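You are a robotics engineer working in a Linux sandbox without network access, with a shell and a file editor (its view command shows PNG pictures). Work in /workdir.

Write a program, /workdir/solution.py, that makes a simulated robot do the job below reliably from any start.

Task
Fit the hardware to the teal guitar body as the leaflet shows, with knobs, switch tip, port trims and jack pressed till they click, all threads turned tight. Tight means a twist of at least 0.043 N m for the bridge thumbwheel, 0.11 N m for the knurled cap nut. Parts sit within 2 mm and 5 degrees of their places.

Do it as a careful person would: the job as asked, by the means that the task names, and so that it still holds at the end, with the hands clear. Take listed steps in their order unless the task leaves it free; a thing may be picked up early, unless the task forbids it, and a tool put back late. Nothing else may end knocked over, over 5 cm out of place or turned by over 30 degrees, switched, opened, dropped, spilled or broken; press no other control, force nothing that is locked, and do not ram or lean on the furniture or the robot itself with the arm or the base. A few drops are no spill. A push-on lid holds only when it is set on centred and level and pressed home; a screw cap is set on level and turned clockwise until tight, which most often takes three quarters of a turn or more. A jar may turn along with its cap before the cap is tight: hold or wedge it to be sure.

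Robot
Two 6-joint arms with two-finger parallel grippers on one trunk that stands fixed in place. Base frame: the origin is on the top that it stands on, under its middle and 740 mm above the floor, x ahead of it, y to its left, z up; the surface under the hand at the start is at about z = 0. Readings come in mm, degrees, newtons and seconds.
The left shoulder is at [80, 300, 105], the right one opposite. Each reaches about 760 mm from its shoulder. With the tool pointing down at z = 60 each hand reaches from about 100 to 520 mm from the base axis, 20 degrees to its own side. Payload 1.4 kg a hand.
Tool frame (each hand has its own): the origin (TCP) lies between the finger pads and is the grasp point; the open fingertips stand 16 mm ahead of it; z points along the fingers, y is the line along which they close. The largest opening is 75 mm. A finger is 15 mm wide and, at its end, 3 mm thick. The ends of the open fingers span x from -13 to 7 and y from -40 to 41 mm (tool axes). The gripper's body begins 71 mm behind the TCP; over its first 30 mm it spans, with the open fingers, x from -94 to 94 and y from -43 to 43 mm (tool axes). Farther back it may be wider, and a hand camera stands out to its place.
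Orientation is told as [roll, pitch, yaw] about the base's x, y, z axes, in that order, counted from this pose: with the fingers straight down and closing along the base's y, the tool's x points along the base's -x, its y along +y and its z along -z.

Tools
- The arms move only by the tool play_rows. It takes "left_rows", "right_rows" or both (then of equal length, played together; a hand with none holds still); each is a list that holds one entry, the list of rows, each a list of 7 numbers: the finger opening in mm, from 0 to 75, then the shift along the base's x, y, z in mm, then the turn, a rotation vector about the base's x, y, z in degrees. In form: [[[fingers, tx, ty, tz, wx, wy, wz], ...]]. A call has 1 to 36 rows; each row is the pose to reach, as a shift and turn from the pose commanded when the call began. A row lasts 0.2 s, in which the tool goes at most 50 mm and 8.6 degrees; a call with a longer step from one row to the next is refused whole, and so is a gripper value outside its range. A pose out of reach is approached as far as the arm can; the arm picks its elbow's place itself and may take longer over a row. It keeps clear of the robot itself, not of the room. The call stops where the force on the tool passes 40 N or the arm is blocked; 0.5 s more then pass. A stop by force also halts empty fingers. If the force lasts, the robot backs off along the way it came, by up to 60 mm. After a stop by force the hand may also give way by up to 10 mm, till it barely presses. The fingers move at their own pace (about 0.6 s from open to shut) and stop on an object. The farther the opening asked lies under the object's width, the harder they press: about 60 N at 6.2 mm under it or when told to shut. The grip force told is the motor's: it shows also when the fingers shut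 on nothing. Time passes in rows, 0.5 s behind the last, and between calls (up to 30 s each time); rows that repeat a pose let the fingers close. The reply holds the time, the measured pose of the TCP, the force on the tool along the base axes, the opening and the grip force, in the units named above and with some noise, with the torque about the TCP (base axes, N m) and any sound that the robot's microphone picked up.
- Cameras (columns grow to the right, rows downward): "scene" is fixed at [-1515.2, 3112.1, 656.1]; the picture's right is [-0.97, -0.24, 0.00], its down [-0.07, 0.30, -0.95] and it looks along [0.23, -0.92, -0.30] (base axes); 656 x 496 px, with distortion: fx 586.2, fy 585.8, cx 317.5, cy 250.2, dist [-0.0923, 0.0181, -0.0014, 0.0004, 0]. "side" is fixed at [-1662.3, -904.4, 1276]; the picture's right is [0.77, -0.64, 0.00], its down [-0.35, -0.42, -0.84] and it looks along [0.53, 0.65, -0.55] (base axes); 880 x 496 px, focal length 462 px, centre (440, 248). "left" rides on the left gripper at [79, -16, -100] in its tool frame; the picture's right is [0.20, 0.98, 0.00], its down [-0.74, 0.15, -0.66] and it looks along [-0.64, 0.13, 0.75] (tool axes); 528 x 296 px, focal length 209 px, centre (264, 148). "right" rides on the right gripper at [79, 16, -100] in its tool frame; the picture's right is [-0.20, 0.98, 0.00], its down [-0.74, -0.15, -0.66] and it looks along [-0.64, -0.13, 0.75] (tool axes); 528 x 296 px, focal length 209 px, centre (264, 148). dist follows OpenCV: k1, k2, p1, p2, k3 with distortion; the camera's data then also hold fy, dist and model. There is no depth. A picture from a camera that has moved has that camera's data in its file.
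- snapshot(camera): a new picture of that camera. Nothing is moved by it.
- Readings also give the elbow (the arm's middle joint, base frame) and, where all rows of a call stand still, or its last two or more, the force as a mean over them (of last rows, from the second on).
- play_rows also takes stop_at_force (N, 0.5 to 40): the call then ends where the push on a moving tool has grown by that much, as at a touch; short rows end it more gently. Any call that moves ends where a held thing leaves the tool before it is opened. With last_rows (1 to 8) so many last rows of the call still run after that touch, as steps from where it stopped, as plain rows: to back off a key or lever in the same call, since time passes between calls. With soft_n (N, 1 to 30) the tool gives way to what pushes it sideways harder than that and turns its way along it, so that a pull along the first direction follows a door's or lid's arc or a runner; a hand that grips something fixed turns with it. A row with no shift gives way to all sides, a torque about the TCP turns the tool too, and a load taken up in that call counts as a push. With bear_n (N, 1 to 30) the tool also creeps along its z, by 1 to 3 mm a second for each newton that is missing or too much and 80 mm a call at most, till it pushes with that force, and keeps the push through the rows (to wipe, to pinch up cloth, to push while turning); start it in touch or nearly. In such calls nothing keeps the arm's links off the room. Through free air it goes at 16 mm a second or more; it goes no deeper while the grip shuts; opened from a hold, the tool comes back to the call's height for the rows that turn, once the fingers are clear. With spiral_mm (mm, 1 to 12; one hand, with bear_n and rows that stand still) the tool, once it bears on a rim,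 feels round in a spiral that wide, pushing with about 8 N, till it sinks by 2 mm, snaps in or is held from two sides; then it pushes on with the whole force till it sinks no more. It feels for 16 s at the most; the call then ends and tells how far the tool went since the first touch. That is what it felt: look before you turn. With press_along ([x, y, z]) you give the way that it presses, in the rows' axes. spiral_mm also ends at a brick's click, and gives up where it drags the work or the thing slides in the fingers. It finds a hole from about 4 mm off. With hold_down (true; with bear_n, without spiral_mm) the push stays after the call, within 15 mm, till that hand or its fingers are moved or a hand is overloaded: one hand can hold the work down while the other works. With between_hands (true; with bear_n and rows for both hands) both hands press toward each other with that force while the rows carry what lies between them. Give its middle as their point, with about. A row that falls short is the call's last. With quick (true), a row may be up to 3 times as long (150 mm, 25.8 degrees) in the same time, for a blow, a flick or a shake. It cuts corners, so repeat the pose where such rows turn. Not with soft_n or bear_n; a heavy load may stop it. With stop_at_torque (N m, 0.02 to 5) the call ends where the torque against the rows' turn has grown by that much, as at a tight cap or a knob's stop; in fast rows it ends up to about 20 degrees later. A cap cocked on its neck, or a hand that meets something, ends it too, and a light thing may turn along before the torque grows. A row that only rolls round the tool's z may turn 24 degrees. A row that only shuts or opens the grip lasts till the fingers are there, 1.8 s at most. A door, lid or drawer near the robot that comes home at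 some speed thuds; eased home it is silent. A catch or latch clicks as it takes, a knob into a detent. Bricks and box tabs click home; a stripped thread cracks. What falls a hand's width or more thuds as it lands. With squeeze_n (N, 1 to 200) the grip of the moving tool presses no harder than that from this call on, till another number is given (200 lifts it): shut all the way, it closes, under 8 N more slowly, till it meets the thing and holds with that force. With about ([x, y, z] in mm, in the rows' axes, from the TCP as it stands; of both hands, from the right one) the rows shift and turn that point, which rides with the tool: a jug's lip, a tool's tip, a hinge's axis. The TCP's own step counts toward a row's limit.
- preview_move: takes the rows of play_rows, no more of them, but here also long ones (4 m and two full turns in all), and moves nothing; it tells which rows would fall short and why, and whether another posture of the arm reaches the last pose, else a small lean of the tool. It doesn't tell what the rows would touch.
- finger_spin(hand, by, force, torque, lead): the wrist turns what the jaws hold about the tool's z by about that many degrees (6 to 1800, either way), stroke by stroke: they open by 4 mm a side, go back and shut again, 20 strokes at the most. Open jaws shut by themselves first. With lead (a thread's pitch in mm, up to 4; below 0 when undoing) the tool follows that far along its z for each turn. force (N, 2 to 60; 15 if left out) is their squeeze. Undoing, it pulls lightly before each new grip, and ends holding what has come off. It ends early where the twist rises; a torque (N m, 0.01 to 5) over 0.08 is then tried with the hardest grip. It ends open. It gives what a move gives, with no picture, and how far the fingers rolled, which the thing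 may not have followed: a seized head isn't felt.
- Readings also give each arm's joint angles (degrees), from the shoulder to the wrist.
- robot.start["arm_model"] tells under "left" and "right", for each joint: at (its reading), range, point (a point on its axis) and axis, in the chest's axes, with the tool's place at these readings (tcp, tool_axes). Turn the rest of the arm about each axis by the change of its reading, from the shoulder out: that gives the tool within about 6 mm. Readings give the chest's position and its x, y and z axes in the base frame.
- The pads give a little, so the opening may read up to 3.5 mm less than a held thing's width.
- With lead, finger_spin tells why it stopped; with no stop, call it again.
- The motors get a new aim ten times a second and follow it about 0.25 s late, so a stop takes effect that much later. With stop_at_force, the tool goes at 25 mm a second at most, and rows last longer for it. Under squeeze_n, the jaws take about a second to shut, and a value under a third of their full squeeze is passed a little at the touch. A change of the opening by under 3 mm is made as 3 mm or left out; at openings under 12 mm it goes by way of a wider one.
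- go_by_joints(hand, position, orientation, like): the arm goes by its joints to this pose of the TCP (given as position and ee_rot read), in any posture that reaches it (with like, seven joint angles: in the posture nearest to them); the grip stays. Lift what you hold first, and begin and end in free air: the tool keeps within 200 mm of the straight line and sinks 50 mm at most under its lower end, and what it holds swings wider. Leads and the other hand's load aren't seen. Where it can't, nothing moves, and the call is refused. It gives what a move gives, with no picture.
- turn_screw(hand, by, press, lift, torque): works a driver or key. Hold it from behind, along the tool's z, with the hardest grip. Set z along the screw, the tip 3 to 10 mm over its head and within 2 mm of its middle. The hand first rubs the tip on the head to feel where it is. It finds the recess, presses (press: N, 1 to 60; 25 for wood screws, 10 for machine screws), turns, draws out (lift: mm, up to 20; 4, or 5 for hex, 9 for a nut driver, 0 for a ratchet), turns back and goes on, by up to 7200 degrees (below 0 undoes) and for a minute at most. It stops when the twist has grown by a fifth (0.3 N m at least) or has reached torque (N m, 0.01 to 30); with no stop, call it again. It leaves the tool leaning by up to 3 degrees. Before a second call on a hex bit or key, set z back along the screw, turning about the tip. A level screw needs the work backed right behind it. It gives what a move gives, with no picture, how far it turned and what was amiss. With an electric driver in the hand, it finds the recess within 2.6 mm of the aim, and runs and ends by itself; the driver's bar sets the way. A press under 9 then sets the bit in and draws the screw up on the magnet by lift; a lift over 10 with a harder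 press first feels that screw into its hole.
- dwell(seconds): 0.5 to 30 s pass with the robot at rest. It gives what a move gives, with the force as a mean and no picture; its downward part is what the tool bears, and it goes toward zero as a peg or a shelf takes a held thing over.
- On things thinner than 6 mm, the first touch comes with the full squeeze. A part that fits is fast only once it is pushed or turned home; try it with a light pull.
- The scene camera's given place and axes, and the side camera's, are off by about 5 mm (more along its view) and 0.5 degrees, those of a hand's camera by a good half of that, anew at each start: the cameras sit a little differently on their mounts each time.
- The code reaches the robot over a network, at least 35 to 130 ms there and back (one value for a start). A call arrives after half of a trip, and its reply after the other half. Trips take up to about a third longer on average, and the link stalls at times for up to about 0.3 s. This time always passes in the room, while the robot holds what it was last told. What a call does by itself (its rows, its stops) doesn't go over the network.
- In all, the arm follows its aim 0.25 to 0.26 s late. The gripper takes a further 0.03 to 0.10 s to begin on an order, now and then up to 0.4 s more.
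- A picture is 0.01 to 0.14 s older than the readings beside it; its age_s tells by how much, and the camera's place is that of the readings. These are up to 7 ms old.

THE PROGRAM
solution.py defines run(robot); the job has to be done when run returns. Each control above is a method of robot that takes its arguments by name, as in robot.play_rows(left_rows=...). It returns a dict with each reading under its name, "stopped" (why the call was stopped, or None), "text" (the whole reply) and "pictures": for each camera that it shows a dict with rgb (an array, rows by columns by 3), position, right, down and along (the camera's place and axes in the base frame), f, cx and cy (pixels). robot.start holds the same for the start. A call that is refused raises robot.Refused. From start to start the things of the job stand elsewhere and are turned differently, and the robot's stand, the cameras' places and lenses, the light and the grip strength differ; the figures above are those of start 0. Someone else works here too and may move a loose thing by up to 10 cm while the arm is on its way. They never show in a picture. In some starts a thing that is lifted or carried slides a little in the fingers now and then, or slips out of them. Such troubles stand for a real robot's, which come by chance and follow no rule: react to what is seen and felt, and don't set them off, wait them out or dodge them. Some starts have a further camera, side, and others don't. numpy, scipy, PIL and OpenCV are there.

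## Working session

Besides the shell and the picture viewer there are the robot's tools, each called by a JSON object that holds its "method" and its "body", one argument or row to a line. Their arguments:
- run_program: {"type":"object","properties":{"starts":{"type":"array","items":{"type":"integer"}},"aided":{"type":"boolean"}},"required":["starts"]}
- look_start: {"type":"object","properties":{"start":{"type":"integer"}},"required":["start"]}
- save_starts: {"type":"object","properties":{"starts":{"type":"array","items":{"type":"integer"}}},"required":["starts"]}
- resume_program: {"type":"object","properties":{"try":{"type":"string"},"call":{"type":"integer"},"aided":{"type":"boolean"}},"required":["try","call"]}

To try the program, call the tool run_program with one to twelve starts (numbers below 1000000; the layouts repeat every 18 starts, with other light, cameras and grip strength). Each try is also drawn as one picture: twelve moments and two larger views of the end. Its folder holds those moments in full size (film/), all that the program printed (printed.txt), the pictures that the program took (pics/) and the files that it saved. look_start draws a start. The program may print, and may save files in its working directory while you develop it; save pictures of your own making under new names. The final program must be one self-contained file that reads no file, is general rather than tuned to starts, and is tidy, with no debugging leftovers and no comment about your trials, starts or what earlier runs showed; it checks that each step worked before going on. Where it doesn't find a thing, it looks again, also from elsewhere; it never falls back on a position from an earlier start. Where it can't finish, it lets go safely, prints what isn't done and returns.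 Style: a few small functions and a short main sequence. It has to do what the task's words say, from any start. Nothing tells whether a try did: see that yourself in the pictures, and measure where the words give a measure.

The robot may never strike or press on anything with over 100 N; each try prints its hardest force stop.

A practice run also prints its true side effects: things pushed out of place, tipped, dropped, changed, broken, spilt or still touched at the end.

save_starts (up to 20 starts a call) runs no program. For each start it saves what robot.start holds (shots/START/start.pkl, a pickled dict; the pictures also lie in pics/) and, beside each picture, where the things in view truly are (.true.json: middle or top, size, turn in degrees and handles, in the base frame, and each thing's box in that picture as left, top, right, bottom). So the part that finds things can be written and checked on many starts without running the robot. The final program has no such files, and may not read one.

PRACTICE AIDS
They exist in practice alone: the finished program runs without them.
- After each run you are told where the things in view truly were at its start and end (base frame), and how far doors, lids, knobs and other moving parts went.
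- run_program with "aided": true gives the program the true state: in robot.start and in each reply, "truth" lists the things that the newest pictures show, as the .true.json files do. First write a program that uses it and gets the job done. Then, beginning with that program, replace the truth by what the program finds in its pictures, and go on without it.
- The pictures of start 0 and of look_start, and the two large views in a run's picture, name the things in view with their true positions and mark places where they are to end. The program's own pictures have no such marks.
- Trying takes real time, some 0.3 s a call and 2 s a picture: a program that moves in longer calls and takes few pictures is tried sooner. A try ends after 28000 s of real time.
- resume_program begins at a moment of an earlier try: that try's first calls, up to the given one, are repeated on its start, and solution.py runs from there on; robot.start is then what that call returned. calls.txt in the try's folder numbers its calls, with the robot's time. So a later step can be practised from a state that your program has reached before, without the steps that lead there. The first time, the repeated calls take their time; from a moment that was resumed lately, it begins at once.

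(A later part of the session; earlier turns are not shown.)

```bash
cd /workdir; cat src/p8b_skills.py
```

```text
# ------------------------------------------------------------------------------------ looking closely

def see_load(arm, view):
    """Learns from a picture how the part sits in the fingers; once that was felt, only a clear slip counts."""
    model, frame = [(arm.load.kind.shape, arm.part)], arm.tool @ flat(z=10)
    firm = (0.01,) * 6 if arm.load.felt else (1.5, 0.4, 0.15, 0.3, 0.3, 0.5)
    match = fit(view, model, frame, firm, (3, 2, 1.5, 1.5))
    slips = [fit(view, model, frame, (3, 0.4, 3, 0.7, 6, 0.7), (6, 4, 3, 2, 1.5), frame @ pose(*start) @ inv(frame))
             for start in np.reshape([0, 0, 0, 0, 0, 0, 0, 0, 0, 0, 8, 0, 0, 0, 0, 0, -8, 0, 0, 0, 5, 0, 0, 0], (-1, 2, 3))]
    slip = max(slips, key=lambda slip: slip.support)
    note('load', arm.load.felt, match.support, match.count, twist(inv(frame) @ match.move @ frame), 'loose', slip.support, twist(inv(frame) @ slip.move @ frame))  # dev
    if slip.support > max(1.15 * match.support + 0.04, 0.4):
        note('SLIP')  # dev
        match, arm.load.felt = slip, False
    if match.support > 0.3:
        arm.load.hold = inv(arm.tool) @ match.move @ arm.part


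def locate(cell, view, thing):
    """Finds how a mounted part lies in the play of its seat."""
    over = [other for other in cell.scene.group(thing.place) if other.kind is not BODY and other.pose[2, 3] > thing.pose[2, 3] + 1]
    match = fit(view.behind(model_of(over)), model_of([thing]), thing.pose, (0.7, 0.7, 0.01, 0.01, 0.01, 0.7), (3, 2, 1.5, 1.5))
    note('locate', thing.kind.name, match.support, match.count, step_to(thing.pose, match.move @ thing.pose))  # dev
    if match.support > 0.35 and match.count > 40:
        thing.offset = inv(thing.place.pose) @ match.move @ thing.pose


def focus(cell, arm, thing, point):
    """Looks closely at a thing; from then on the arm's poses near a point count from what the picture shows."""
    for again in (False, True):
        view = cell.look(arm)[0] if again else arm.view()
        own = cell.scene.without(view, thing.place)
        if arm.load:
            see_load(arm, view)
            own = own.behind([(arm.load.kind.shape, arm.part)])
        spread = (1.5, 1.5, 1, 0.2, 0.2, 0.3) if thing.rest is None else (3, 3, 0.4, 0.12, 0.12, 1)
        match = fit(own, model_of(cell.scene.group(thing.place)), flat(*point), spread, (5, 3, 2, 1.5))
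        note('focus', match.support, match.count, step_to(flat(*point), match.move @ flat(*point)))  # dev
        if match.support > 0.35:
            arm.correction = inv(match.move) @ arm.correction
            own.camera = view.camera = arm.camera
            dump(cell, arm, view)  # dev
            return own
    raise Trouble(f'the {thing.kind.name} is not where it was')


# ------------------------------------------------------------------------------------ handling

SQUEEZE = 60


def approach(cell, arm, thing, stance, gap):
    """Brings the empty hand to just above a thing; stance is the tool's pose on it, in the thing's frame."""
    def above(height):
        return arm.gauge.frames(arm.above(arm.gauge.joints_for(thing.pose @ stance), height))[-1, 0]

    arm.opening, planned = gap, thing.pose
    top = carry(planned, thing.kind.points)[:, 2].max() + 5 - carry(planned @ stance, finger_points(0))[:, 2].min()
    cell.travel(arm, arm.gauge.joints_for(above(top + 38))[0])
    _, seen = cell.look(arm)
    if thing.rest and not (thing.place in seen and thing in cell.scene.things):
        cell.scene.remove(cell.scene.group(thing.place))
        raise Trouble(f'the {thing.kind.name} is gone')
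    if norm(step_to(planned, thing.pose)[:3]) > 8:
        raise Trouble(f'the {thing.kind.name} was moved')
    if thing.rest and min(arm.clearances(cell.terrain(arm), arm.gauge.joints_for(thing.pose @ stance), gap - 4)) < -2.5:
        raise Trouble(f'something is in the way of the {thing.kind.name}')
    arm.check(arm.reach(above(top)))
    focus(cell, arm, thing, thing.pose[:3, 3])
    arm.settle(above(top), 1.3)


def grasp(arm, kind, width):
    arm.grip(0, squeeze_n=SQUEEZE)
    note('gripped', arm.gap, width, arm.force)  # dev
    if not width - 4 < arm.gap < width + 1.5:
        raise Trouble(f'the fingers did not close well on the {kind.name}')


def pick(cell, plan):
    arm, thing, load = plan.arm, plan.thing, plan.load
    stance = plan.source @ inv(load.hold)
    approach(cell, arm, thing, stance, opened(load.width, 13))
    arm.check(arm.reach(thing.pose @ stance, 5))
    arm.settle(thing.pose @ stance, 1, 2)
    note('at grasp', step_to(arm.tool, thing.pose @ stance))  # dev
    hold = inv(arm.tool) @ thing.pose @ plan.source
    hold[1, 3] = load.hold[1, 3]
    cell.scene.remove([thing])
    grasp(arm, thing.kind, load.width)
    cell.scene.take(thing)
    arm.load = Load(load.rest, hold, load.width)
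    arm.lift(45)


def release(arm):
    load, arm.load = arm.load, None
    arm.grip(opened(load.width, 9), squeeze_n=200)


def put_down(cell, arm, target):
    rest = arm.load.rest
    cell.travel(arm, arm.above(arm.gauge.joints_for(target @ inv(arm.load.hold)), 40))
    see_load(arm, cell.look(arm)[0])
    arm.check(arm.reach(flat(z=4) @ target @ inv(arm.load.hold)))
    arm.rise(arm.push(12) - 1)
    level = arm.part @ inv(rest.pose)
    note('put down', level[:3, 3], tilt_of(level), arm.force)  # dev
    release(arm)
    cell.scene.things += things_at(rest, flat(*level[:2, 3], 0, yaw_of(level)))
    arm.lift(50)


def free_hand(cell, arm):
    """After a mishap: puts aside what the hand still holds, and takes it up and away."""
    if arm.load:
        arm.grip(0)
        if arm.gap < arm.load.width - 4:
            arm.load = None
    elif arm.opening == 0 and arm.gap > 3:
        arm.grip(opened(arm.gap, 9), squeeze_n=200)
    if arm not in cell.parked:
        arm.lift(35)
    if arm.load:
        put_down(cell, arm, plan_aside(cell, arm))


# ------------------------------------------------------------------------------------ fitting

@dataclass(eq=False)
class Seat:
    """Where a part goes on its host, and by which step it is made fast there.

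    In mm above that, it meets the host at entry, is surely in below inside, and is let go at release.
    """
    kind: Kind
    host: 'Seat'
    offset: np.ndarray
    entry: float
    inside: float
    finish: callable
    release: float = 0


class Fitting:
    """The work of an arm that holds a part for a seat; offset is the seat as that part has to be turned."""

    def __init__(self, cell, arm, seat, host, offset):
        self.cell, self.arm, self.seat, self.host, self.offset = cell, arm, seat, host, offset
        self.rim, self.lag, self.clicks = seat.entry, 0, arm.clicks

    @property
    def goal(self):
        return self.host.pose @ self.offset

    @property
    def height(self):
        return self.arm.part[2, 3] - self.goal[2, 3]

    def tool_at(self, shift):
        return pose(shift) @ self.goal @ inv(self.arm.load.hold)

    def focus(self):
        view = focus(self.cell, self.arm, self.host, self.goal[:3, 3])
        if self.host.kind is not BODY:
            locate(self.cell, view, self.host)

    def lower(self, aside, start, floor):
        """Lines the part up at a height, by pictures, and lowers it lightly till it is held up."""
        for _ in range(2):
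            self.arm.settle(self.tool_at((*aside, start)), 0.6, 2)
            self.focus()
            miss = step_to(self.arm.tool, self.tool_at((*aside, start)))
            note('line', miss)  # dev
            if norm(miss * (1, 1, 0.2, 0.5, 0.5, 0.7)) < 0.45:
                break
        else:
            self.arm.settle(self.tool_at((*aside, start)), 0.45, 1)
        self.lag = self.arm.push(self.height - floor)
        self.focus()

    def ease(self, height):
        self.arm.rise(self.lag + height)
        self.lag = 0

    def feel_rim(self):
        """Rests the part beside its seat: the rim's height shows how far from the camera the part is."""
        arm, kind = self.arm, self.seat.kind
        across = (arm.tool[:2, 1] if kind.turns == ROUND else self.goal[:2, 0])
        self.lower(across / norm(across) * min(4.3, 0.62 * kind.points[:, 0].max()), self.seat.entry + 6, self.seat.entry - 6)
        error, ray = self.height - self.seat.entry, arm.part[:3, 3] - arm.camera[:3, 3]
        ray /= norm(ray)
        note('PROBE', kind.name, error, ray, step_to(self.goal, arm.part), arm.force)  # dev
        if abs(error) < 5:
            arm.load.hold = inv(arm.tool) @ pose(-error * ray * ray[2] / (ray[2] ** 2 + 0.035)) @ arm.part
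            self.rim = self.height
        arm.load.felt = True
        self.ease(self.seat.entry + 3 - self.height)

    def insert(self):
        """Feels the part into its seat: where it is held up, it is lifted and tried a little beside."""
        arm, seat = self.arm, self.seat
        self.cell.travel(arm, arm.above(arm.gauge.joints_for(self.tool_at((0, 0, seat.entry))), 30))
        self.cell.look(arm)
        self.focus()
        for count in range(14):
            if count % 5 == 0 or not arm.load.felt:
                self.feel_rim()
            radius, angle = 0.5 * np.sqrt(max(count - 1, 0)), 2.4 * (count - 2)
            aside = carry(flat(yaw=yaw_of(arm.camera)), (0.7 * radius * np.sin(angle), radius * np.cos(angle), 0))[:2]
            self.lower(aside, self.rim + 3, seat.release - 3)
            note('TRY', seat.kind.name, count, aside, step_to(self.goal, arm.part), self.rim, arm.force)  # dev
            if self.height < seat.inside + self.rim - seat.entry or arm.clicks > self.clicks:
                return
            self.ease(self.rim + 3 - self.height)
        raise Trouble(f'the {seat.kind.name} did not go in')

    def let_go(self):
        """Leaves the part in its seat; gives it as a thing on the body."""
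        kind, level = self.seat.kind, BODY_TOP - self.goal[2, 3]
        thing = Thing(kind, self.host.place, inv(self.host.place.pose) @ self.goal, None,
                      sunk(kind.shape, level) if level > 0 else kind.shape)
        release(self.arm)
        self.cell.scene.things.append(thing)
        self.cell.fitted[self.seat] = thing
        self.arm.lift(32)
        return thing


def inspect(cell, arm, thing):
    """Looks at a mounted part from where the hand is; tells whether it is down in its seat."""
    view = focus(cell, arm, cell.body, thing.pose[:3, 3])
    match = fit(view, model_of([thing]), thing.pose, (0.5, 0.5, 4, 4, 4, 0.7), (7, 5, 3, 2, 1.5))
    high = np.max(carry(match.move @ thing.pose, thing.kind.points)[:, 2] - carry(thing.pose, thing.kind.points)[:, 2])
    note('INSPECT', thing.kind.name, match.support, match.count, high, step_to(thing.pose, match.move @ thing.pose))  # dev
    if high < 2:
        locate(cell, view, thing)
    return match.support > 0.3 and high < 2


def tap(cell, thing, most):
    """Presses on a mounted part with the shut fingers; gives the arm and whether it clicked."""
    top = thing.pose @ flat(z=thing.kind.height)
    arm, tool = plan_tap(cell, top)
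    stance, clicks = inv(thing.pose) @ flat(z=8) @ tool, arm.clicks
    note('TAP', thing.kind.name, arm.name, 180 - tilt_of(tool))  # dev
    approach(cell, arm, thing, stance, 0)
    arm.settle(flat(z=3) @ thing.pose @ stance, 0.8, 2)
    arm.rise(arm.push(16) - 1)
    arm.press(top[:3, 3], most)
    arm.lift(30)
    return arm, arm.clicks > clicks


def lay_in(fitting):
    """Leaves a part that only has to rest in its seat, and nudges it down if it does not."""
    fitting.ease(-1)
    thing = fitting.let_go()
    return inspect(fitting.cell, fitting.arm, thing)


def click_in(fitting):
    """Presses a part home: in the grip where the fingers have room for that, else with their tips."""
    cell, arm = fitting.cell, fitting.arm
    fitting.ease(-1)
    if not fitting.seat.release and arm.clicks == fitting.clicks:
        arm.press(arm.part[:3, 3], 22)
    thing = fitting.let_go()
    clicked = arm.clicks > fitting.clicks
    for most in (27, 32):
        if not clicked:
            arm, clicked = tap(cell, thing, most)
    inspect(cell, arm, thing)
    return clicked


THREADS = {NUT: (6.2, 0.155), WHEEL: (3, 0.1)}   # turns till it is down, and the twist to end with


def start_thread(fitting):
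    """Gives the held nut its first turn, as far as the arm has room; gives the angle."""
    arm, axis = fitting.arm, flat(*fitting.goal[:3, 3])
    tools = np.array([axis @ flat(yaw=-angle) @ inv(axis) @ arm.tool for angle in range(0, 121, STRIDE)])
    joints = arm.gauge.joints_for(inv(arm.correction) @ tools)
    fingers, palm = arm.clearances(fitting.cell.terrain(arm), joints, arm.load.width + 9, loaded=False)
    count = np.argmin(np.r_[(room_in(joints) > 4) & (fingers > -1.5) & (palm > 5), False])
    if count > 2:
        arm.check(arm.pass_through(tools[1:count]))
    return max(count - 1, 0) * STRIDE


def screw_on(fitting):
    """Turns a nut down its thread, stroke by stroke, till it resists twice in a row."""
    cell, (turns, torque) = fitting.cell, THREADS[fitting.seat.kind]
    fitting.ease(-2)
    total, tight = start_thread(fitting) / 360, 0
    thing = fitting.let_go()
    arm, tools = plan_stroke(cell, thing)
    note('RANGE', arm.name, total * 360, len(tools) * STRIDE, 180 - tilt_of(tools[0]))  # dev
    tools, width, reached = inv(thing.pose) @ tools, thing.kind.grips[0].width, 0
    approach(cell, arm, thing, flat(z=turns) @ tools[0], opened(width, 9))
    for _ in range(int(2 * turns * 360 / STRIDE / len(tools)) + 4):
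        stroke = flat(z=max(turns - total, 0)) @ thing.pose @ tools
        if reached > 1:
            arm.check(arm.pass_through(stroke[reached - 1::-1]))
        arm.settle(stroke[0], 0.9, 3)
        grasp(arm, thing.kind, width)
        free = arm.moment[2]
        stopped = arm.pass_through(stroke[1:], stop_at_torque=torque)['stopped']
        reached = np.argmin(norm(twist(inv(stroke) @ arm.tool)))
        total += reached * STRIDE / 360
        tight = (tight + 1) * (total > 0.7 * turns and bool(stopped or arm.moment[2] - free > torque))
        note('STROKE', total * 360, free, arm.moment[2], arm.gap, arm.force, stopped, tight)  # dev
        arm.grip(opened(width, 9))
        if tight == 2:
            break
    arm.lift(32)
    inspect(cell, arm, thing)
    return tight == 2


def fetch(cell, seat, host, lost):
    """Plans the next move of a part for a seat; where none is known, it is sought, first where it was lost."""
    if not cell.scene.loose(seat.kind):
        cell.search(seat.kind, lost)
    goal = flat(z=seat.release) @ host.pose @ seat.offset
    plans = [plan_move(cell, thing, goal) for thing in cell.scene.loose(seat.kind)]
    plan = min(plans, key=lambda plan: plan.cost + 200 * ramp(plan.thing.place.merit, 0.3, 0.1))
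    note('PLAN', seat.kind.name, plan.arm.name, plan.cost, plan.direct, 180 - tilt_of(plan.thing.pose @ plan.source @ inv(plan.load.hold)), 180 - tilt_of(plan.target @ inv(plan.load.hold)), plan.thing.pose[:2, 3])  # dev
    if plan.cost >= NO_WAY:
        raise Trouble(f'the {seat.kind.name} is out of reach')
    return plan


def fit_part(cell, seat):
    """Brings a part to its seat, trying again after a mishap, and makes it fast; tells whether that is confirmed."""
    host, lost = cell.fitted.get(seat.host, cell.body), cell.body.pose
    for _ in range(9):
        plan = fetch(cell, seat, host, lost)
        offset = flat(z=-seat.release) @ inv(host.pose) @ plan.target
        try:
            pick(cell, plan)
            if plan.direct:
                fitting = Fitting(cell, plan.arm, seat, host, offset)
                fitting.insert()
                return seat.finish(fitting)
            put_down(cell, plan.arm, plan.target)
        except Trouble as trouble:
            print(f'{seat.kind.name}: {trouble}')
            lost = plan.arm.tool
            for arm in cell.arms:
                free_hand(cell, arm)
            if seat in cell.fitted:
                return False
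    raise Trouble(f'the {seat.kind.name} could not be fitted')
```

```bash
cd /workdir; cat build.py; cat dev/wrap.py; cat dev/x1.py; cat dev/env.py; cat dev/ed.py; ls dev
```

```text
"""build.py final | dev [extra.py] [run:call]"""
import sys,glob,os
parts=sorted(glob.glob('/workdir/src/p*.py'))
src=''.join(open(f).read() for f in parts)
if sys.argv[1]=='final':
    src=''.join(l for l in src.splitlines(True) if not l.rstrip().endswith('# dev'))
else:
    res='RESUME_FILE, RESUME_CALL = None, 0\n'
    for a in sys.argv[2:]:
        if a.endswith('.py'): src+='\n\n'+open(a).read()
        else:
            r,c=a.split(':'); f=glob.glob(f'/workdir/runs/{r}*/ck{int(c):04d}.pkl')[0]
            import base64,zlib
            res='import base64, zlib\nRESUME_FILE, RESUME_CALL = zlib.decompress(base64.b85decode(%r)), %d\n'%(base64.b85encode(zlib.compress(open(f,'rb').read(),9)),int(c))
    src+='\n'+res+open('/workdir/dev/wrap.py').read()
compile(src,'solution.py','exec')
open('/workdir/solution.py','w').write(src); print(len(src.splitlines()),'lines',len(src),'bytes')


# ======== development wrapper
import pickle as _pk, time as _time, os as _os, traceback as _tb, zlib as _zl
_LOG, _TXT, _DUMPS, _T0 = [], [], [], _time.time()
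_STATE = dict(base=0, resume=RESUME_FILE)


def _fmt(v):
    if isinstance(v, np.ndarray): return '[' + ' '.join(_fmt(x) for x in v) + ']'
    if isinstance(v, (float, np.floating)): return '%.2f' % v if abs(v) < 10 else '%.1f' % v
    if isinstance(v, (tuple, list)): return '(' + ' '.join(_fmt(x) for x in v) + ')'
    return str(v)


def note(*a):
    _TXT.append('%d %s' % (_STATE['base'] + len(_LOG) - 1, ' '.join(map(_fmt, a))))


def dump(cell, arm, view, **more):
    things = [(t.kind.name, t.pose, t.rest is not None, None if t.shape is None else min(p.points[:, 2].min() for p in t.shape)) for t in cell.scene.things]
    _DUMPS.append(dict(call=_STATE['base'] + len(_LOG) - 1, arm=arm.name, camera=view.camera, tool=arm.tool, gap=arm.gap, things=things, joints=arm.joints,
                       load=arm.load and (arm.load.kind.name, arm.load.hold), **more))


class _Pick(_pk.Pickler):
    def persistent_id(self, o):
        if isinstance(o, _Robot) or o is _STATE.get('robot'): return ('robot',)
        if isinstance(o, Kind): return ('kind', o.name)
        if isinstance(o, Seat): return ('seat', SEATS.index(o))
        if isinstance(o, Rest): return ('rest', RESTS.index(o))
        if isinstance(o, type) and o.__name__ in _OWN: return ('class', o.__name__)
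        if isinstance(o, dict) and o is _STATE.get('outlooks'): return ('outlooks',)


class _Unpick(_pk.Unpickler):
    def persistent_load(self, p):
        if p[0] == 'robot': return _STATE['robot']
        if p[0] == 'kind': return next(k for k in globals().values() if isinstance(k, Kind) and k.name == p[1])
        if p[0] == 'seat': return SEATS[p[1]]
        if p[0] == 'rest': return RESTS[p[1]]
        if p[0] == 'class': return globals()[p[1]]


_OWN = [k for k, v in list(globals().items()) if isinstance(v, type) and v.__module__ == Trouble.__module__]


def checkpoint(cell, name=''):
    n = _STATE['base'] + len(_LOG) - 1
    _STATE['outlooks'] = cell.outlooks
    note('CHECKPOINT', name, 'real %.0f' % (_time.time() - _T0), 'cpu %.0f' % _time.process_time())
    with open('ck%04d.pkl' % n, 'wb') as f: _Pick(f).dump(cell)


def restore(path, robot):
    _STATE['robot'] = robot
    import io
    cell = _Unpick(io.BytesIO(path) if isinstance(path, bytes) else open(path, 'rb')).load()
    if robot is not None:
        robot.start = dict(robot.start, pictures={n: dict(rgb=np.zeros((296, 528, 3), np.uint8), f=209, cx=264, cy=148) for n in SHOULDERS})
        cell.outlooks = {a: outlooks(a) for a in cell.arms}
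    return cell


class _Robot:
    def __init__(self, robot):
        self._robot, self.start, self.Refused = robot, robot.start, robot.Refused
        self._keep('start', {}, robot.start)

    def _keep(self, name, k, r):
        r = dict(r); r['pictures'] = {c: {a: b for a, b in p.items() if a != 'rgb'} for c, p in r.get('pictures', {}).items()}
        _LOG.append((name, k, r))
        extra = [l for l in r.get('text', '').split('\n') if name != 'start' and name != 'snapshot' and not l.startswith(('time', 'left_', 'right_', 'chest', 'head pan')) and 'joints allow' not in l]
        if extra: note('TEXT', name, ' | '.join(extra)[:400])

    def __getattr__(self, name):
        def call(**k):
            r = getattr(self._robot, name)(**k)
            self._keep(name, k, r)
            return r
        return call


_run = run


def run(robot):
    import builtins
    def _print(*a):
        note('PRINT', *a); builtins.print(*a)
    globals()['print'] = _print
    try:
        robot = _STATE['robot'] = _Robot(robot)
        if _STATE['resume']:
            _STATE['base'] = RESUME_CALL
            resumed(restore(_STATE['resume'], robot))
        else:
            (globals().get('trial') or _run)(robot)
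    except BaseException:
        builtins.print(_tb.format_exc()[-700:]); note(_tb.format_exc())
    finally:
        note('END real %.0f cpu %.0f' % (_time.time() - _T0, _time.process_time()))
        _pk.dump((_STATE['base'], _LOG, _DUMPS), open('log.pkl', 'wb'))
        open('log.txt', 'w').write('\n'.join(_TXT) + '\n')
def trial(robot):
    cell = Cell(robot)
    cell.survey()
    checkpoint(cell, 'survey')
    resumed(cell)


def resumed(cell):
    for k, seat in enumerate(SEATS):
        if seat in cell.fitted or seat.host and seat.host not in cell.fitted: continue
        try:
            if not fit_part(cell, seat): print('unconfirmed', seat.kind.name)
        except Trouble as t:
            print('FAILED', t)
            for arm in cell.arms:
                if arm.load:
                    arm.lift(40); cell.park(arm); release(arm)
        checkpoint(cell, seat.kind.name)
    arm = cell.arms[0]
    for _ in range(2): cell.look_at(arm, near(cell.body.pose, 130))
    for arm in cell.arms: cell.park(arm)
"""offline environment: execs the sources with the dev wrapper"""
import sys,glob,pickle,os,time
sys.path.insert(0,'/workdir/dev')
for _f in sorted(glob.glob('/workdir/src/p*.py')): exec(compile(open(_f).read(),_f,'exec'))
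RESUME_FILE,RESUME_CALL=None,0
exec(compile(open('/workdir/dev/wrap.py').read(),'/workdir/dev/wrap.py','exec'))
from util import mont
import builtins
np.set_printoptions(precision=2,suppress=True,linewidth=220)
KINDS={k.name:k for k in list(globals().values()) if isinstance(k,Kind)}
TXT=_TXT
def rundir(run): return sorted(glob.glob(f'/workdir/runs/{run}*' if '_' not in run else f'/workdir/runs/{run}'))[0]
class Run:
    def __init__(s,run):
        s.dir=rundir(run); s.base,s.log,s.dumps=pickle.load(open(s.dir+'/log.pkl','rb'))
    def reply(s,call): return s.log[call-s.base][2]
    def picture(s,call,cam=None):
        r=s.reply(call); cam=cam or list(r['pictures'])[0]; p=dict(r['pictures'][cam])
        if not hasattr(s,'files'):
            fs=sorted(glob.glob(f'{s.dir}/pics/*_left.png')+glob.glob(f'{s.dir}/pics/*_right.png'),key=lambda f:int(os.path.basename(f).split('_')[0]))
            s.files=dict(zip([i+s.base for i,l in enumerate(s.log) if l[0]=='snapshot'][::-1],fs[::-1]))
        f=[s.files.get(call,f'{s.dir}/pics/000_{cam}.png')]
        p['rgb']=np.ascontiguousarray(cv2.imread(f[0])[:,:,::-1]); return p
    def dump(s,call): return [d for d in s.dumps if d['call']==call][-1]
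    def view(s,d):
        v=View(s.picture(d['call']),d['camera']).behind([(hand_shape(d['gap']),d['tool'])],2); v.balance(np.array([4.75,0,0])); return v
    def model(s,d):
        m=[(KINDS[n].shape if lv is None else sunk(KINDS[n].shape,lv),T) for n,T,_,lv in sorted(d['things'],key=lambda t:t[0]=='guitar body' or -t[1][2,3]-KINDS[t[0]].height)]
        return ([(KINDS[d['load'][0]].shape,d['tool']@d['load'][1])] if d['load'] else [])+m
    def cell(s,call=None):
        f=sorted(glob.glob(s.dir+'/ck*.pkl'))[-1] if call is None else f'{s.dir}/ck{call:04d}.pkl'
        return restore(f,None)
class Fake:
    """ideal kinematic robot; pictures from a given run's start"""
    class Refused(Exception): pass
    def __init__(s,start): s.start=start; s.r=dict(start)
    def play_rows(s,**k):
        for h in SHOULDERS:
            if h+'_rows' in k:
                T0=read_pose(s.r,h); last=T0; assert len(k[h+'_rows'][0])<=36
                for row in k[h+'_rows'][0]:
                    T=stepped(T0,np.array(row[1:])); d=step_to(last,T); last=T
                    assert norm(d[:3])<50 and norm(d[3:])<8.6,d
                s.r=dict(s.r); s.r[h+'_position']=T[:3,3]; s.r[h+'_ee_rot']=Rotation.from_matrix((T@inv(DOWN))[:3,:3]).as_euler('xyz',degrees=True); s.r[h+'_finger_gap']=row[0]
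        s.r['stopped']=None; return s.r
    def snapshot(s,camera): return s.start
class Replay:
    class Refused(Exception): pass
    def __init__(s,R,at=None):
        s.R=R; s.i=R.base if at is None else at
        s.start=dict(R.reply(s.i)); s.start['pictures']={c:R.picture(s.i,c) for c in s.start['pictures'] if c in SHOULDERS}
        _STATE['base']=s.i; _LOG[:]=[None]
    def __getattr__(s,name):
        def call(**k):
            s.i+=1; _LOG.append(None)
            if s.i-s.R.base>=len(s.R.log): raise EOFError
            n,kk,r=s.R.log[s.i-s.R.base]; assert n==name,(s.i,n,name)
            r=dict(r); r['pictures']={c:s.R.picture(s.i,c) for c in r['pictures']}; return r
        return call
def overlay(view,model,centre=None,half=40,size=300,scale=1,gamma=1):
    im=(255*(np.clip(view.rgb,0,255)/255)**gamma).astype(np.uint8)
    if centre is None: x0,y0,x1,y1=0,0,im.shape[1],im.shape[0]
    else:
        c=view.project(np.array(centre,float)); hp=max(int(half*view.f/max(view.depth(centre),30)),6); scale=size/(2*hp)
        x0,y0=int(c[0])-hp,int(c[1])-hp;x1,y1=x0+2*hp,y0+2*hp
    M=np.array([[scale,0,-(x0-0.5)*scale-0.5],[0,scale,-(y0-0.5)*scale-0.5]])
    out=cv2.warpAffine(im,M,(int(round((x1-x0)*scale)),int(round((y1-y0)*scale))),flags=cv2.INTER_CUBIC)
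    if model:
        P,px,N,t=view.edges(model,spacing=max(5/scale,0.8))
        for (u,v),tt in zip(px,t): cv2.circle(out,(int((u-x0)*scale*8-4),int((v-y0)*scale*8-4)),5,[(255,0,255),(255,0,0),(0,255,0),(0,128,255),(255,255,0),(0,255,255)][tt],-1,cv2.LINE_AA,3)
    return out
SHORT={'open black pickup':'black pickup','covered silver pickup':'silver pickup','pickup ring':'pickup ring','gold bridge':'bridge','silver tailpiece':'tailpiece','control panel':'control panel','black knob':'knob','bridge thumbwheel':'thumbwheel','knurled cap nut':'cap nut','amber switch tip':'switch tip','jack socket':'jack','large port trim':'large port trim','small port trim':'small port trim','teal guitar body':'guitar body','peg board':'peg board'}
def truth_of(R,upto=10**9):
    out=[]
    for i,(n,k,r) in enumerate(R.log[:upto]):
        for t in r.get('truth') or []:
            if t['name'] in SHORT and 'centre' in t and not any(u['k']==SHORT[t['name']] and norm(np.subtract(u['centre'],t['centre']))<6 for u in out): out.append(dict(t,k=SHORT[t['name']]))
    return out
def reprocess(R,upto=10**9,each=None):
    rp=Replay(R); cell=Cell(rp); TXT.clear()
    for i,(n,k,r) in enumerate(R.log[:upto]):
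        if n=='play_rows':
            for a in cell.arms:
                if a.name+'_rows' in k:
                    T0=a.reading
                    for row in k[a.name+'_rows'][0][:-2]: a.went_by(solve_joints(inv(a.gauge.shoulder)@stepped(T0,np.array(row[1:]))))
                    a.take(r)
        if n=='snapshot':
            a=[a for a in cell.arms if a.name==k['camera']][0]; rp.i=i-1; _LOG[:]=[None]*i
            v,seen=cell.look(a)
            if each: each(i,cell,a,v)
    return cell
def compare(cell,truth):
    P=[];Q=[];out=[]
    def mid(t): return carry(t.pose,(8,-10.5,0) if t.kind is BODY else (0,0,t.kind.height/2))[:2]
    for t in cell.scene.things:
        c=[u for u in truth if u['k']==t.kind.name and norm(mid(t)-u['centre'][:2])<45]
        if c: u=min(c,key=lambda u:norm(mid(t)-u['centre'][:2])); P.append(mid(t));Q.append(u['centre'][:2]);out.append(u)
        else: print('   FALSE',t.kind.name,mid(t))
    print('   missing',[(u['k'],u['centre'][:2]) for u in truth if not any(u is o for o in out)])
    P,Q=np.array(P),np.array(Q); A=cv2.estimateAffinePartial2D(P,Q,method=cv2.LMEDS)[0]; s=np.hypot(A[0,0],A[0,1]); e=norm(P@A[:,:2].T+A[:,2]-Q)
    print('   found',len(P),'of',len(truth),'shift',(Q-P).mean(0),'scale %.4f yaw %.2f'%(s,np.degrees(np.arctan2(A[1,0],A[0,0]))),'err med %.1f max %.1f'%(np.median(e),e.max()),out[e.argmax()]['k'])
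__all__=[k for k in globals() if not k.startswith("__")]
def replay_from(run,ck,hook=None):
    """restores a checkpoint and replays the logged replies through resumed()-like code"""
    R=Run(run); rp=Replay(R,ck); cell=restore(f'{R.dir}/ck{ck:04d}.pkl',rp); _STATE['base']=ck; _LOG[:]=[None]
    return R,rp,cell
__all__=[k for k in globals() if not k.startswith("__")]
def sub(path, old, new, count=1):
    path='/workdir/src/'+path if not path.startswith('/') else path
    s=open(path).read(); assert s.count(old)>=1,(path,old); open(path,'w').write(s.replace(old,new,count))
def between(path, a, b, new):
    path='/workdir/src/'+path
    s=open(path).read(); i=s.index(a); j=s.index(b,i) if b else len(s); open(path,'w').write(s[:i]+new+s[j:])
ba0.py
ba1.py
ba2.py
ba3.py
bias.py
crops.py
dry.py
e1.py
e2.py
e3.py
e4.py
e5.py
ed.py
env.py
he.py
kin0.py
lab.py
layouts.py
lg.py
p1_geo.py
p2_vision.py
p3_shapes.py
p4_gauge.py
sfit.py
shapefit.py
slips.py
st.py
t1.py
t10.py
t11.py
t12.py
t13.py
t14.py
t15.py
t16.py
t17.py
t18.py
t19.py
t2.py
t20.py
t21.py
t22.py
t23.py
t24.py
t25.py
t26.py
t27.py
t28.py
t29.py
t3.py
t30.py
t31.py
t4.py
t5.py
t6.py
t7.py
t8.py
t9.py
t_ba.py
t_ba2.py
t_body.py
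t_cal.py
t_cal2.py
t_fing.py
t_fing2.py
t_fingers.py
t_parts0.py
t_parts1.py
t_parts2.py
t_parts3.py
t_parts4.py
t_parts5.py
tr.py
util.py
v.py
wh.py
wrap.py
x1.py
x2.py
x3.py
x4.py
z.py
```

```bash
cd /workdir; cat dev/t23.py; echo ------; cat dev/t30.py; echo -----; cat dev/dry.py; echo ----; cat dev/lg.py; ls runs | tail -25; ls runs/016_start0 | head -20; du -sh runs; df -h . | tail -1
```

```text
import sys; sys.path.insert(0,'/workdir/dev')
from env import *
import env
R,rp,cell=replay_from(sys.argv[1],int(sys.argv[2]))
old=Arm.path_to
def path_to(self,terrain,goal,margin=25):
    try: return old(self,terrain,goal,margin)
    except Trouble:
        print('call',rp.i,self.name,'from',self.joints,'to',goal,'room',room_in(self.joints),room_in(goal),self.tool[:3,3],self.gauge.frames(goal)[-1,0][:3,3])
        along = np.linspace(0, 1, 80)[:, None]
        for lift in (0, 5, 10, 16, 24, 35, 50):
            share = along if lift == 0 else along ** 2 * (3 - 2 * along)
            path = self.joints + share * (goal - self.joints)
            path[:, 1:2] -= lift * np.minimum(1.2 * np.sin(np.pi * along), 1)
            f,p=self.clearances(terrain, path, max(self.gap, self.opening), Terrain.WIDE); clear=np.minimum(f,p)
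            needed = np.minimum(margin, np.minimum(clear[0] + 150 * along, clear[-1] + 150 * (1 - along)) - 4)[:, 0]
            k=np.argmin(clear-needed); print(lift,'ends',clear[[0,-1]],'worst',k,f[k],p[k],needed[k],'room',room_in(path[1:]).min(),chain(path[k])[-1][0][:3,3]+self.gauge.shoulder[:3,3])
        raise SystemExit
Arm.path_to=path_to
for seat in SEATS:
    if seat in cell.fitted or seat.host and seat.host not in cell.fitted: continue
    if len(sys.argv)>3 and sys.argv[3] not in seat.kind.name: continue
    fit_part(cell,seat)
------
import sys; sys.path.insert(0,'/workdir/dev')
from env import *
import traceback
R,rp,cell=replay_from(sys.argv[1],int(sys.argv[2]))
old=Arm.reach
def reach(self,tool,*a,**k):
    j=self.joints_for(tool)
    if room_in(j)[0]<-1.5:
        print(rp.i,self.name,'now',self.joints,'want',j[0],self.tool[:3,3],tool[:3,3],[f.name for f in traceback.extract_stack()[-5:-1]], 'plan',PL[-1]); raise SystemExit
    return old(self,tool,*a,**k)
Arm.reach=reach
import env
PL=[]; of=env.fetch
def fetch(*a):
    p=of(*a); PL.append((p.arm.gauge.joints_for(p.thing.pose@p.source@inv(p.load.hold))[0].round(),p.arm.gauge.joints_for(p.target@inv(p.load.hold))[0].round())); return p
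env.fetch=fetch
for seat in SEATS:
    if seat in cell.fitted or seat.host and seat.host not in cell.fitted: continue
    if len(sys.argv)>3 and sys.argv[3] not in seat.kind.name: continue
    fit_part(cell,seat)
-----
"""dry run with an ideal robot and blind vision"""
import env; from env import *
import t5
cell=t5.make(int(sys.argv[1]) if len(sys.argv)>1 else 9); R=t5.R
start=dict(R.reply(0)); start['pictures']={c:R.picture(0,c) for c in SHOULDERS}
class F(Fake):
    n=0
    def play_rows(s,**k):
        s.n+=1; r=dict(Fake.play_rows(s,**k))
        for h in SHOULDERS:
            if r[h+'_finger_gap']==0: r[h+'_finger_gap']=WIDTH[0]
        return r
WIDTH=[0]; rb=F(start)
for a in cell.arms: a.robot=rb; a.take(start)
cell.parked.clear()
G=env.__dict__
_grasp=G['grasp']
def grasp(arm,kind,width): WIDTH[0]=width-1; _grasp(arm,kind,width)
G['grasp']=grasp
def look(s,arm): arm.correction=np.eye(4); return arm.view(),{t.place:1 for t in s.scene.things}
Cell.look=look; Arm.see_fingers=lambda s,v:None
_fit=G['fit']
def fit(*a,**k): m=_fit(*a,**k); return Match(np.eye(4),0.6,100)
G['fit']=fit
for seat in SEATS:
    if not cell.scene.loose(seat.kind): print('skip',seat.kind.name); continue
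    try: print(seat.kind.name,fit_part(cell,seat),rb.n)
    except Trouble as t: print('FAILED',t)
a=cell.arms[0]; p=plan_move(cell,things_at(UPRIGHTS[KNOB],flat(300,450))[0],cell.body.pose); cell.scene.things.append(p.thing); pick(cell,p); free_hand(cell,p.arm); print(TXT[-3:])
open('../tmp/dry.txt','w').write('\n'.join(TXT))
----
import sys,glob,re
d=sorted(glob.glob(f'/workdir/runs/{sys.argv[1]}'))[0]; a=int(sys.argv[2]) if len(sys.argv)>2 else -1; b=int(sys.argv[3]) if len(sys.argv)>3 else 10**9
skip=sys.argv[4].split(',') if len(sys.argv)>4 else ['cand','sight','fingers','look','unmatched']
for l in open(d+'/log.txt'):
    l=re.sub(r'(\| )?head pan, tilt: \[.*?\]( \|)?|; the commanded pose.*','',l); w=l.split()
    if w[1:]==['TEXT','play_rows']: continue
    if w and w[0].isdigit():
        if not a<=int(w[0])<=b or (len(w)>1 and w[1] in skip): continue
    print(l.rstrip()[:260])
013_start3
013_start9
014_start3
015_start2
015_start3
015_start4
015_start9
016_start0
016_start1
016_start13
016_start17
016_start2
016_start3
016_start4
016_start5
016_start6
016_start7
016_start8
016_start9
017_start10
017_start11
017_start12
017_start14
017_start15
017_start16
calls.txt
ck0088.pkl
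ck0126.pkl
ck0189.pkl
ck0234.pkl
ck0273.pkl
ck0615.pkl
ck0740.pkl
ck0866.pkl
ck0951.pkl
ck1041.pkl
ck1085.pkl
ck1132.pkl
ck1173.pkl
ck1220.pkl
ck1296.pkl
ck1350.pkl
ck1460.pkl
ck1556.pkl
ck1621.pkl
2.0G	runs
/dev/vda        252G  4.1G   78G   6% /
```

```bash
cd /workdir; ls runs/016_start5 | tail -8; ls runs/016_start5/film | head -20; cp -r src src_v3; python3 dev/lg.py 016_start5 0 100000 cand,sight,fingers,look,unmatched,line,push,focus,load,press,locate,new,island | grep -E "PRINT|PLAN|CHECK" | head -70
```

```text
ck1459.pkl
film
film.png
log.pkl
log.txt
pics
printed.txt
solution.py
00_0s.png
01_49s.png
02_108s.png
03_219s.png
04_334s.png
05_511s.png
06_711s.png
07_881s.png
08_1084s.png
09_1485s.png
10_1827s.png
11_2183s.png
75 CHECKPOINT survey real 147 cpu 16
75 PLAN black pickup left 1000000.0 True 0.00 0.00 [635.5 -125.9]
75 PRINT FAILED the black pickup is out of reach
75 CHECKPOINT black pickup real 152 cpu 19
75 PLAN silver pickup right 76.9 True 21.0 21.0 [117.7 -42.3]
83 PRINT silver pickup: no free way was found
94 PLAN silver pickup left 0.00 True 0.00 0.00 [131.7 -35.8]
134 CHECKPOINT silver pickup real 238 cpu 22
134 PLAN pickup ring left 0.00 True 0.00 0.00 [298.9 -79.0]
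177 CHECKPOINT pickup ring real 279 cpu 24
177 PLAN tailpiece left 153.2 False 39.0 39.0 [540.1 642.2]
181 PRINT tailpiece: a pose is out of reach
182 PLAN tailpiece left 158.8 False 39.0 39.0 [538.4 639.4]
202 PLAN tailpiece left 0.00 True 0.00 0.00 [61.6 504.3]
295 CHECKPOINT tailpiece real 382 cpu 32
295 PLAN cap nut right 60.0 False 0.00 0.00 [314.0 -234.2]
314 PLAN cap nut left 0.00 True 0.00 0.00 [203.4 -71.7]
437 CHECKPOINT cap nut real 677 cpu 38
437 PLAN cap nut left 87.5 True 20.0 20.0 [274.4 -233.6]
453 PRINT cap nut: a move was refused: row 1 steps farther than a row can; nothing moved
464 PLAN cap nut left 2.15 True 0.00 0.00 [419.7 -36.6]
583 CHECKPOINT cap nut real 951 cpu 43
583 PLAN thumbwheel left 63.4 True 20.0 20.0 [234.4 -232.7]
674 CHECKPOINT thumbwheel real 1118 cpu 46
674 PLAN thumbwheel left 76.9 True 20.0 20.0 [194.3 -231.7]
772 CHECKPOINT thumbwheel real 1264 cpu 48
772 PLAN bridge left 27.8 True 14.0 14.0 [535.2 460.9]
774 PRINT bridge: the bridge is gone
777 PLAN bridge left 28.0 True 14.0 14.0 [543.7 468.8]
835 CHECKPOINT bridge real 1320 cpu 52
835 PLAN control panel left 0.00 True 0.00 0.00 [395.5 456.9]
876 CHECKPOINT control panel real 1365 cpu 54
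876 PLAN switch tip right 46.9 True 20.0 20.0 [354.1 -235.7]
888 PRINT switch tip: a pose is out of reach
902 PLAN switch tip left 0.00 True 0.00 0.00 [205.4 71.8]
948 CHECKPOINT switch tip real 1478 cpu 58
948 PLAN knob left 0.00 True 0.00 0.01 [177.8 448.3]
998 CHECKPOINT knob real 1539 cpu 61
998 PLAN knob left 0.01 True 0.00 0.02 [474.2 528.3]
1038 CHECKPOINT knob real 1588 cpu 63
1038 PLAN knob left 0.01 True 0.00 0.02 [325.8 631.2]
1121 PRINT unconfirmed knob
1121 CHECKPOINT knob real 1699 cpu 66
1121 PLAN knob left 0.01 True 0.00 0.02 [228.6 531.5]
1163 CHECKPOINT knob real 1751 cpu 68
1163 PLAN jack right 175.5 False 0.00 0.00 [438.0 -330.5]
1182 PLAN jack left 112.5 True 39.0 41.5 [168.2 21.9]
1194 PRINT jack: the left arm was stopped: stopped in row 5 (left hand): the held thing left the tool
1198 PLAN jack right 182.8 False 0.00 0.00 [169.2 55.7]
1221 PLAN jack left 112.5 True 39.0 41.5 [253.5 -7.67]
1232 PRINT jack: no free way was found
1243 PLAN jack left 112.5 True 39.0 41.5 [285.1 -16.3]
1290 PRINT jack: no free way was found
1292 PRINT unconfirmed jack
1292 CHECKPOINT jack real 1922 cpu 92
1292 PLAN large port trim left 0.00 True 0.00 0.00 [152.4 553.0]
1346 CHECKPOINT large port trim real 1983 cpu 94
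1346 PLAN small port trim left 0.00 True 0.00 0.00 [267.4 594.3]
1405 CHECKPOINT small port trim real 2051 cpu 97
1405 PLAN small port trim left 2.30 True 0.00 0.00 [333.0 701.1]
1459 CHECKPOINT small port trim real 2110 cpu 99
```

View /workdir/start0/pics/000_side.png

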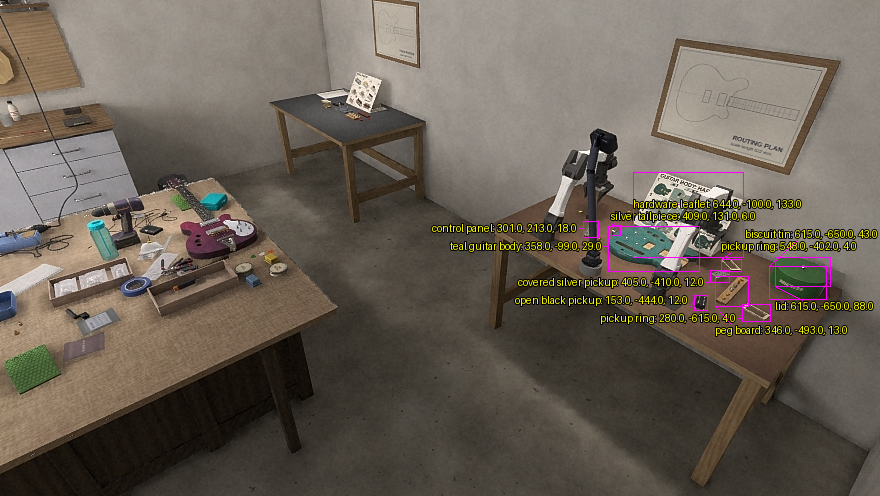

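```bash
cd /workdir; grep -h "TEXT" runs/016_*/log.txt | sed -E 's/^[0-9]+ TEXT //; s/head pan, tilt: \[[^]]*\]//; s/-?[0-9]+(\.[0-9]+)?/N/g' | cut -c1-330 | sort | uniq -c | sort -rn | head -24; python3 dev/st.py 016 try | head -40
```

```text
     89 play_rows heard: snap
     57 play_rows stopped in row N (left hand): the torque grew by the amount asked; the commanded pose is now the measured one
     35 play_rows stopped in row N (right hand): the torque grew by the amount asked; the commanded pose is now the measured one
     24 play_rows left hand out of reach, approached as far as the arm can: row N (row N: the arm would meet the robot's body; short by N mm and N degrees)
     10 play_rows left hand out of reach, approached as far as the arm can: row N (row N: joint N at its end (N is at the shoulder); short by N mm and N degrees)
      2 play_rows stopped in row N (right hand): the held thing left the tool; the commanded pose is now the measured one
      2 play_rows stopped in row N (left hand): the held thing left the tool; the commanded pose is now the measured one
      1 play_rows right hand out of reach, approached as far as the arm can: row N (row N: the arm would meet the robot's body; short by N mm and N degrees)
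      1 play_rows right hand out of reach, approached as far as the arm can: row N (row N: joint N at its end (N is at the shoulder); short by N mm and N degrees)
black pickup     1 1 6(s2:117) 4(s3:116) 1 2 1 1 4(s9:111) 7(s13:123) 4(s17:120)
silver pickup    2 1 1 1 3 1 1 1 1 2 1
pickup ring      1 1 1 1 1 1 1 1 1 1 1 1 1 1 1 1 1 1 1 1 1 1
tailpiece        14(s0:312) 3 13(s1:284) 2 3 2 4(s5:236) 2 2 5(s9:335) 2 2
cap nut          1 1 3 1 1 1 7(s3:432) 1 1 1 1 1 1 1 1 1 1 1 1 1 1 1 1 1
thumbwheel       1 1 1 1 2 1 1 1 1 1 2 1 1 1 1 1 1 1 1 1 1 1 1
bridge           1 1 1 1 1 2 1 1 1 1 1 1
control panel    1 1 1 1 1 1 1 2 1 1 1
switch tip       1 1 1 1 7(s4:960) 1 1 1 9(s9:1013) 1 1
knob             1 2 1 1 1 1 2 2 1 1 2 2 1 1 1 1 1 1 1 2 1 1 1 1 2 14(s7:839) 1 1 1 2 1 1 1 1 4(s13:1038) 4(s13:1113) 2 1 1 1 1 1
jack             2 1 1 1 2 1 2 6(s13:1283) 1
large port trim  1 1 2 1 1 1 1 1 1 1 1 1
small port trim  1 1 2 1 2 2 1 1 1 1 1 1 1 2 1 1 1 1 3 1 1 1 1 1
```

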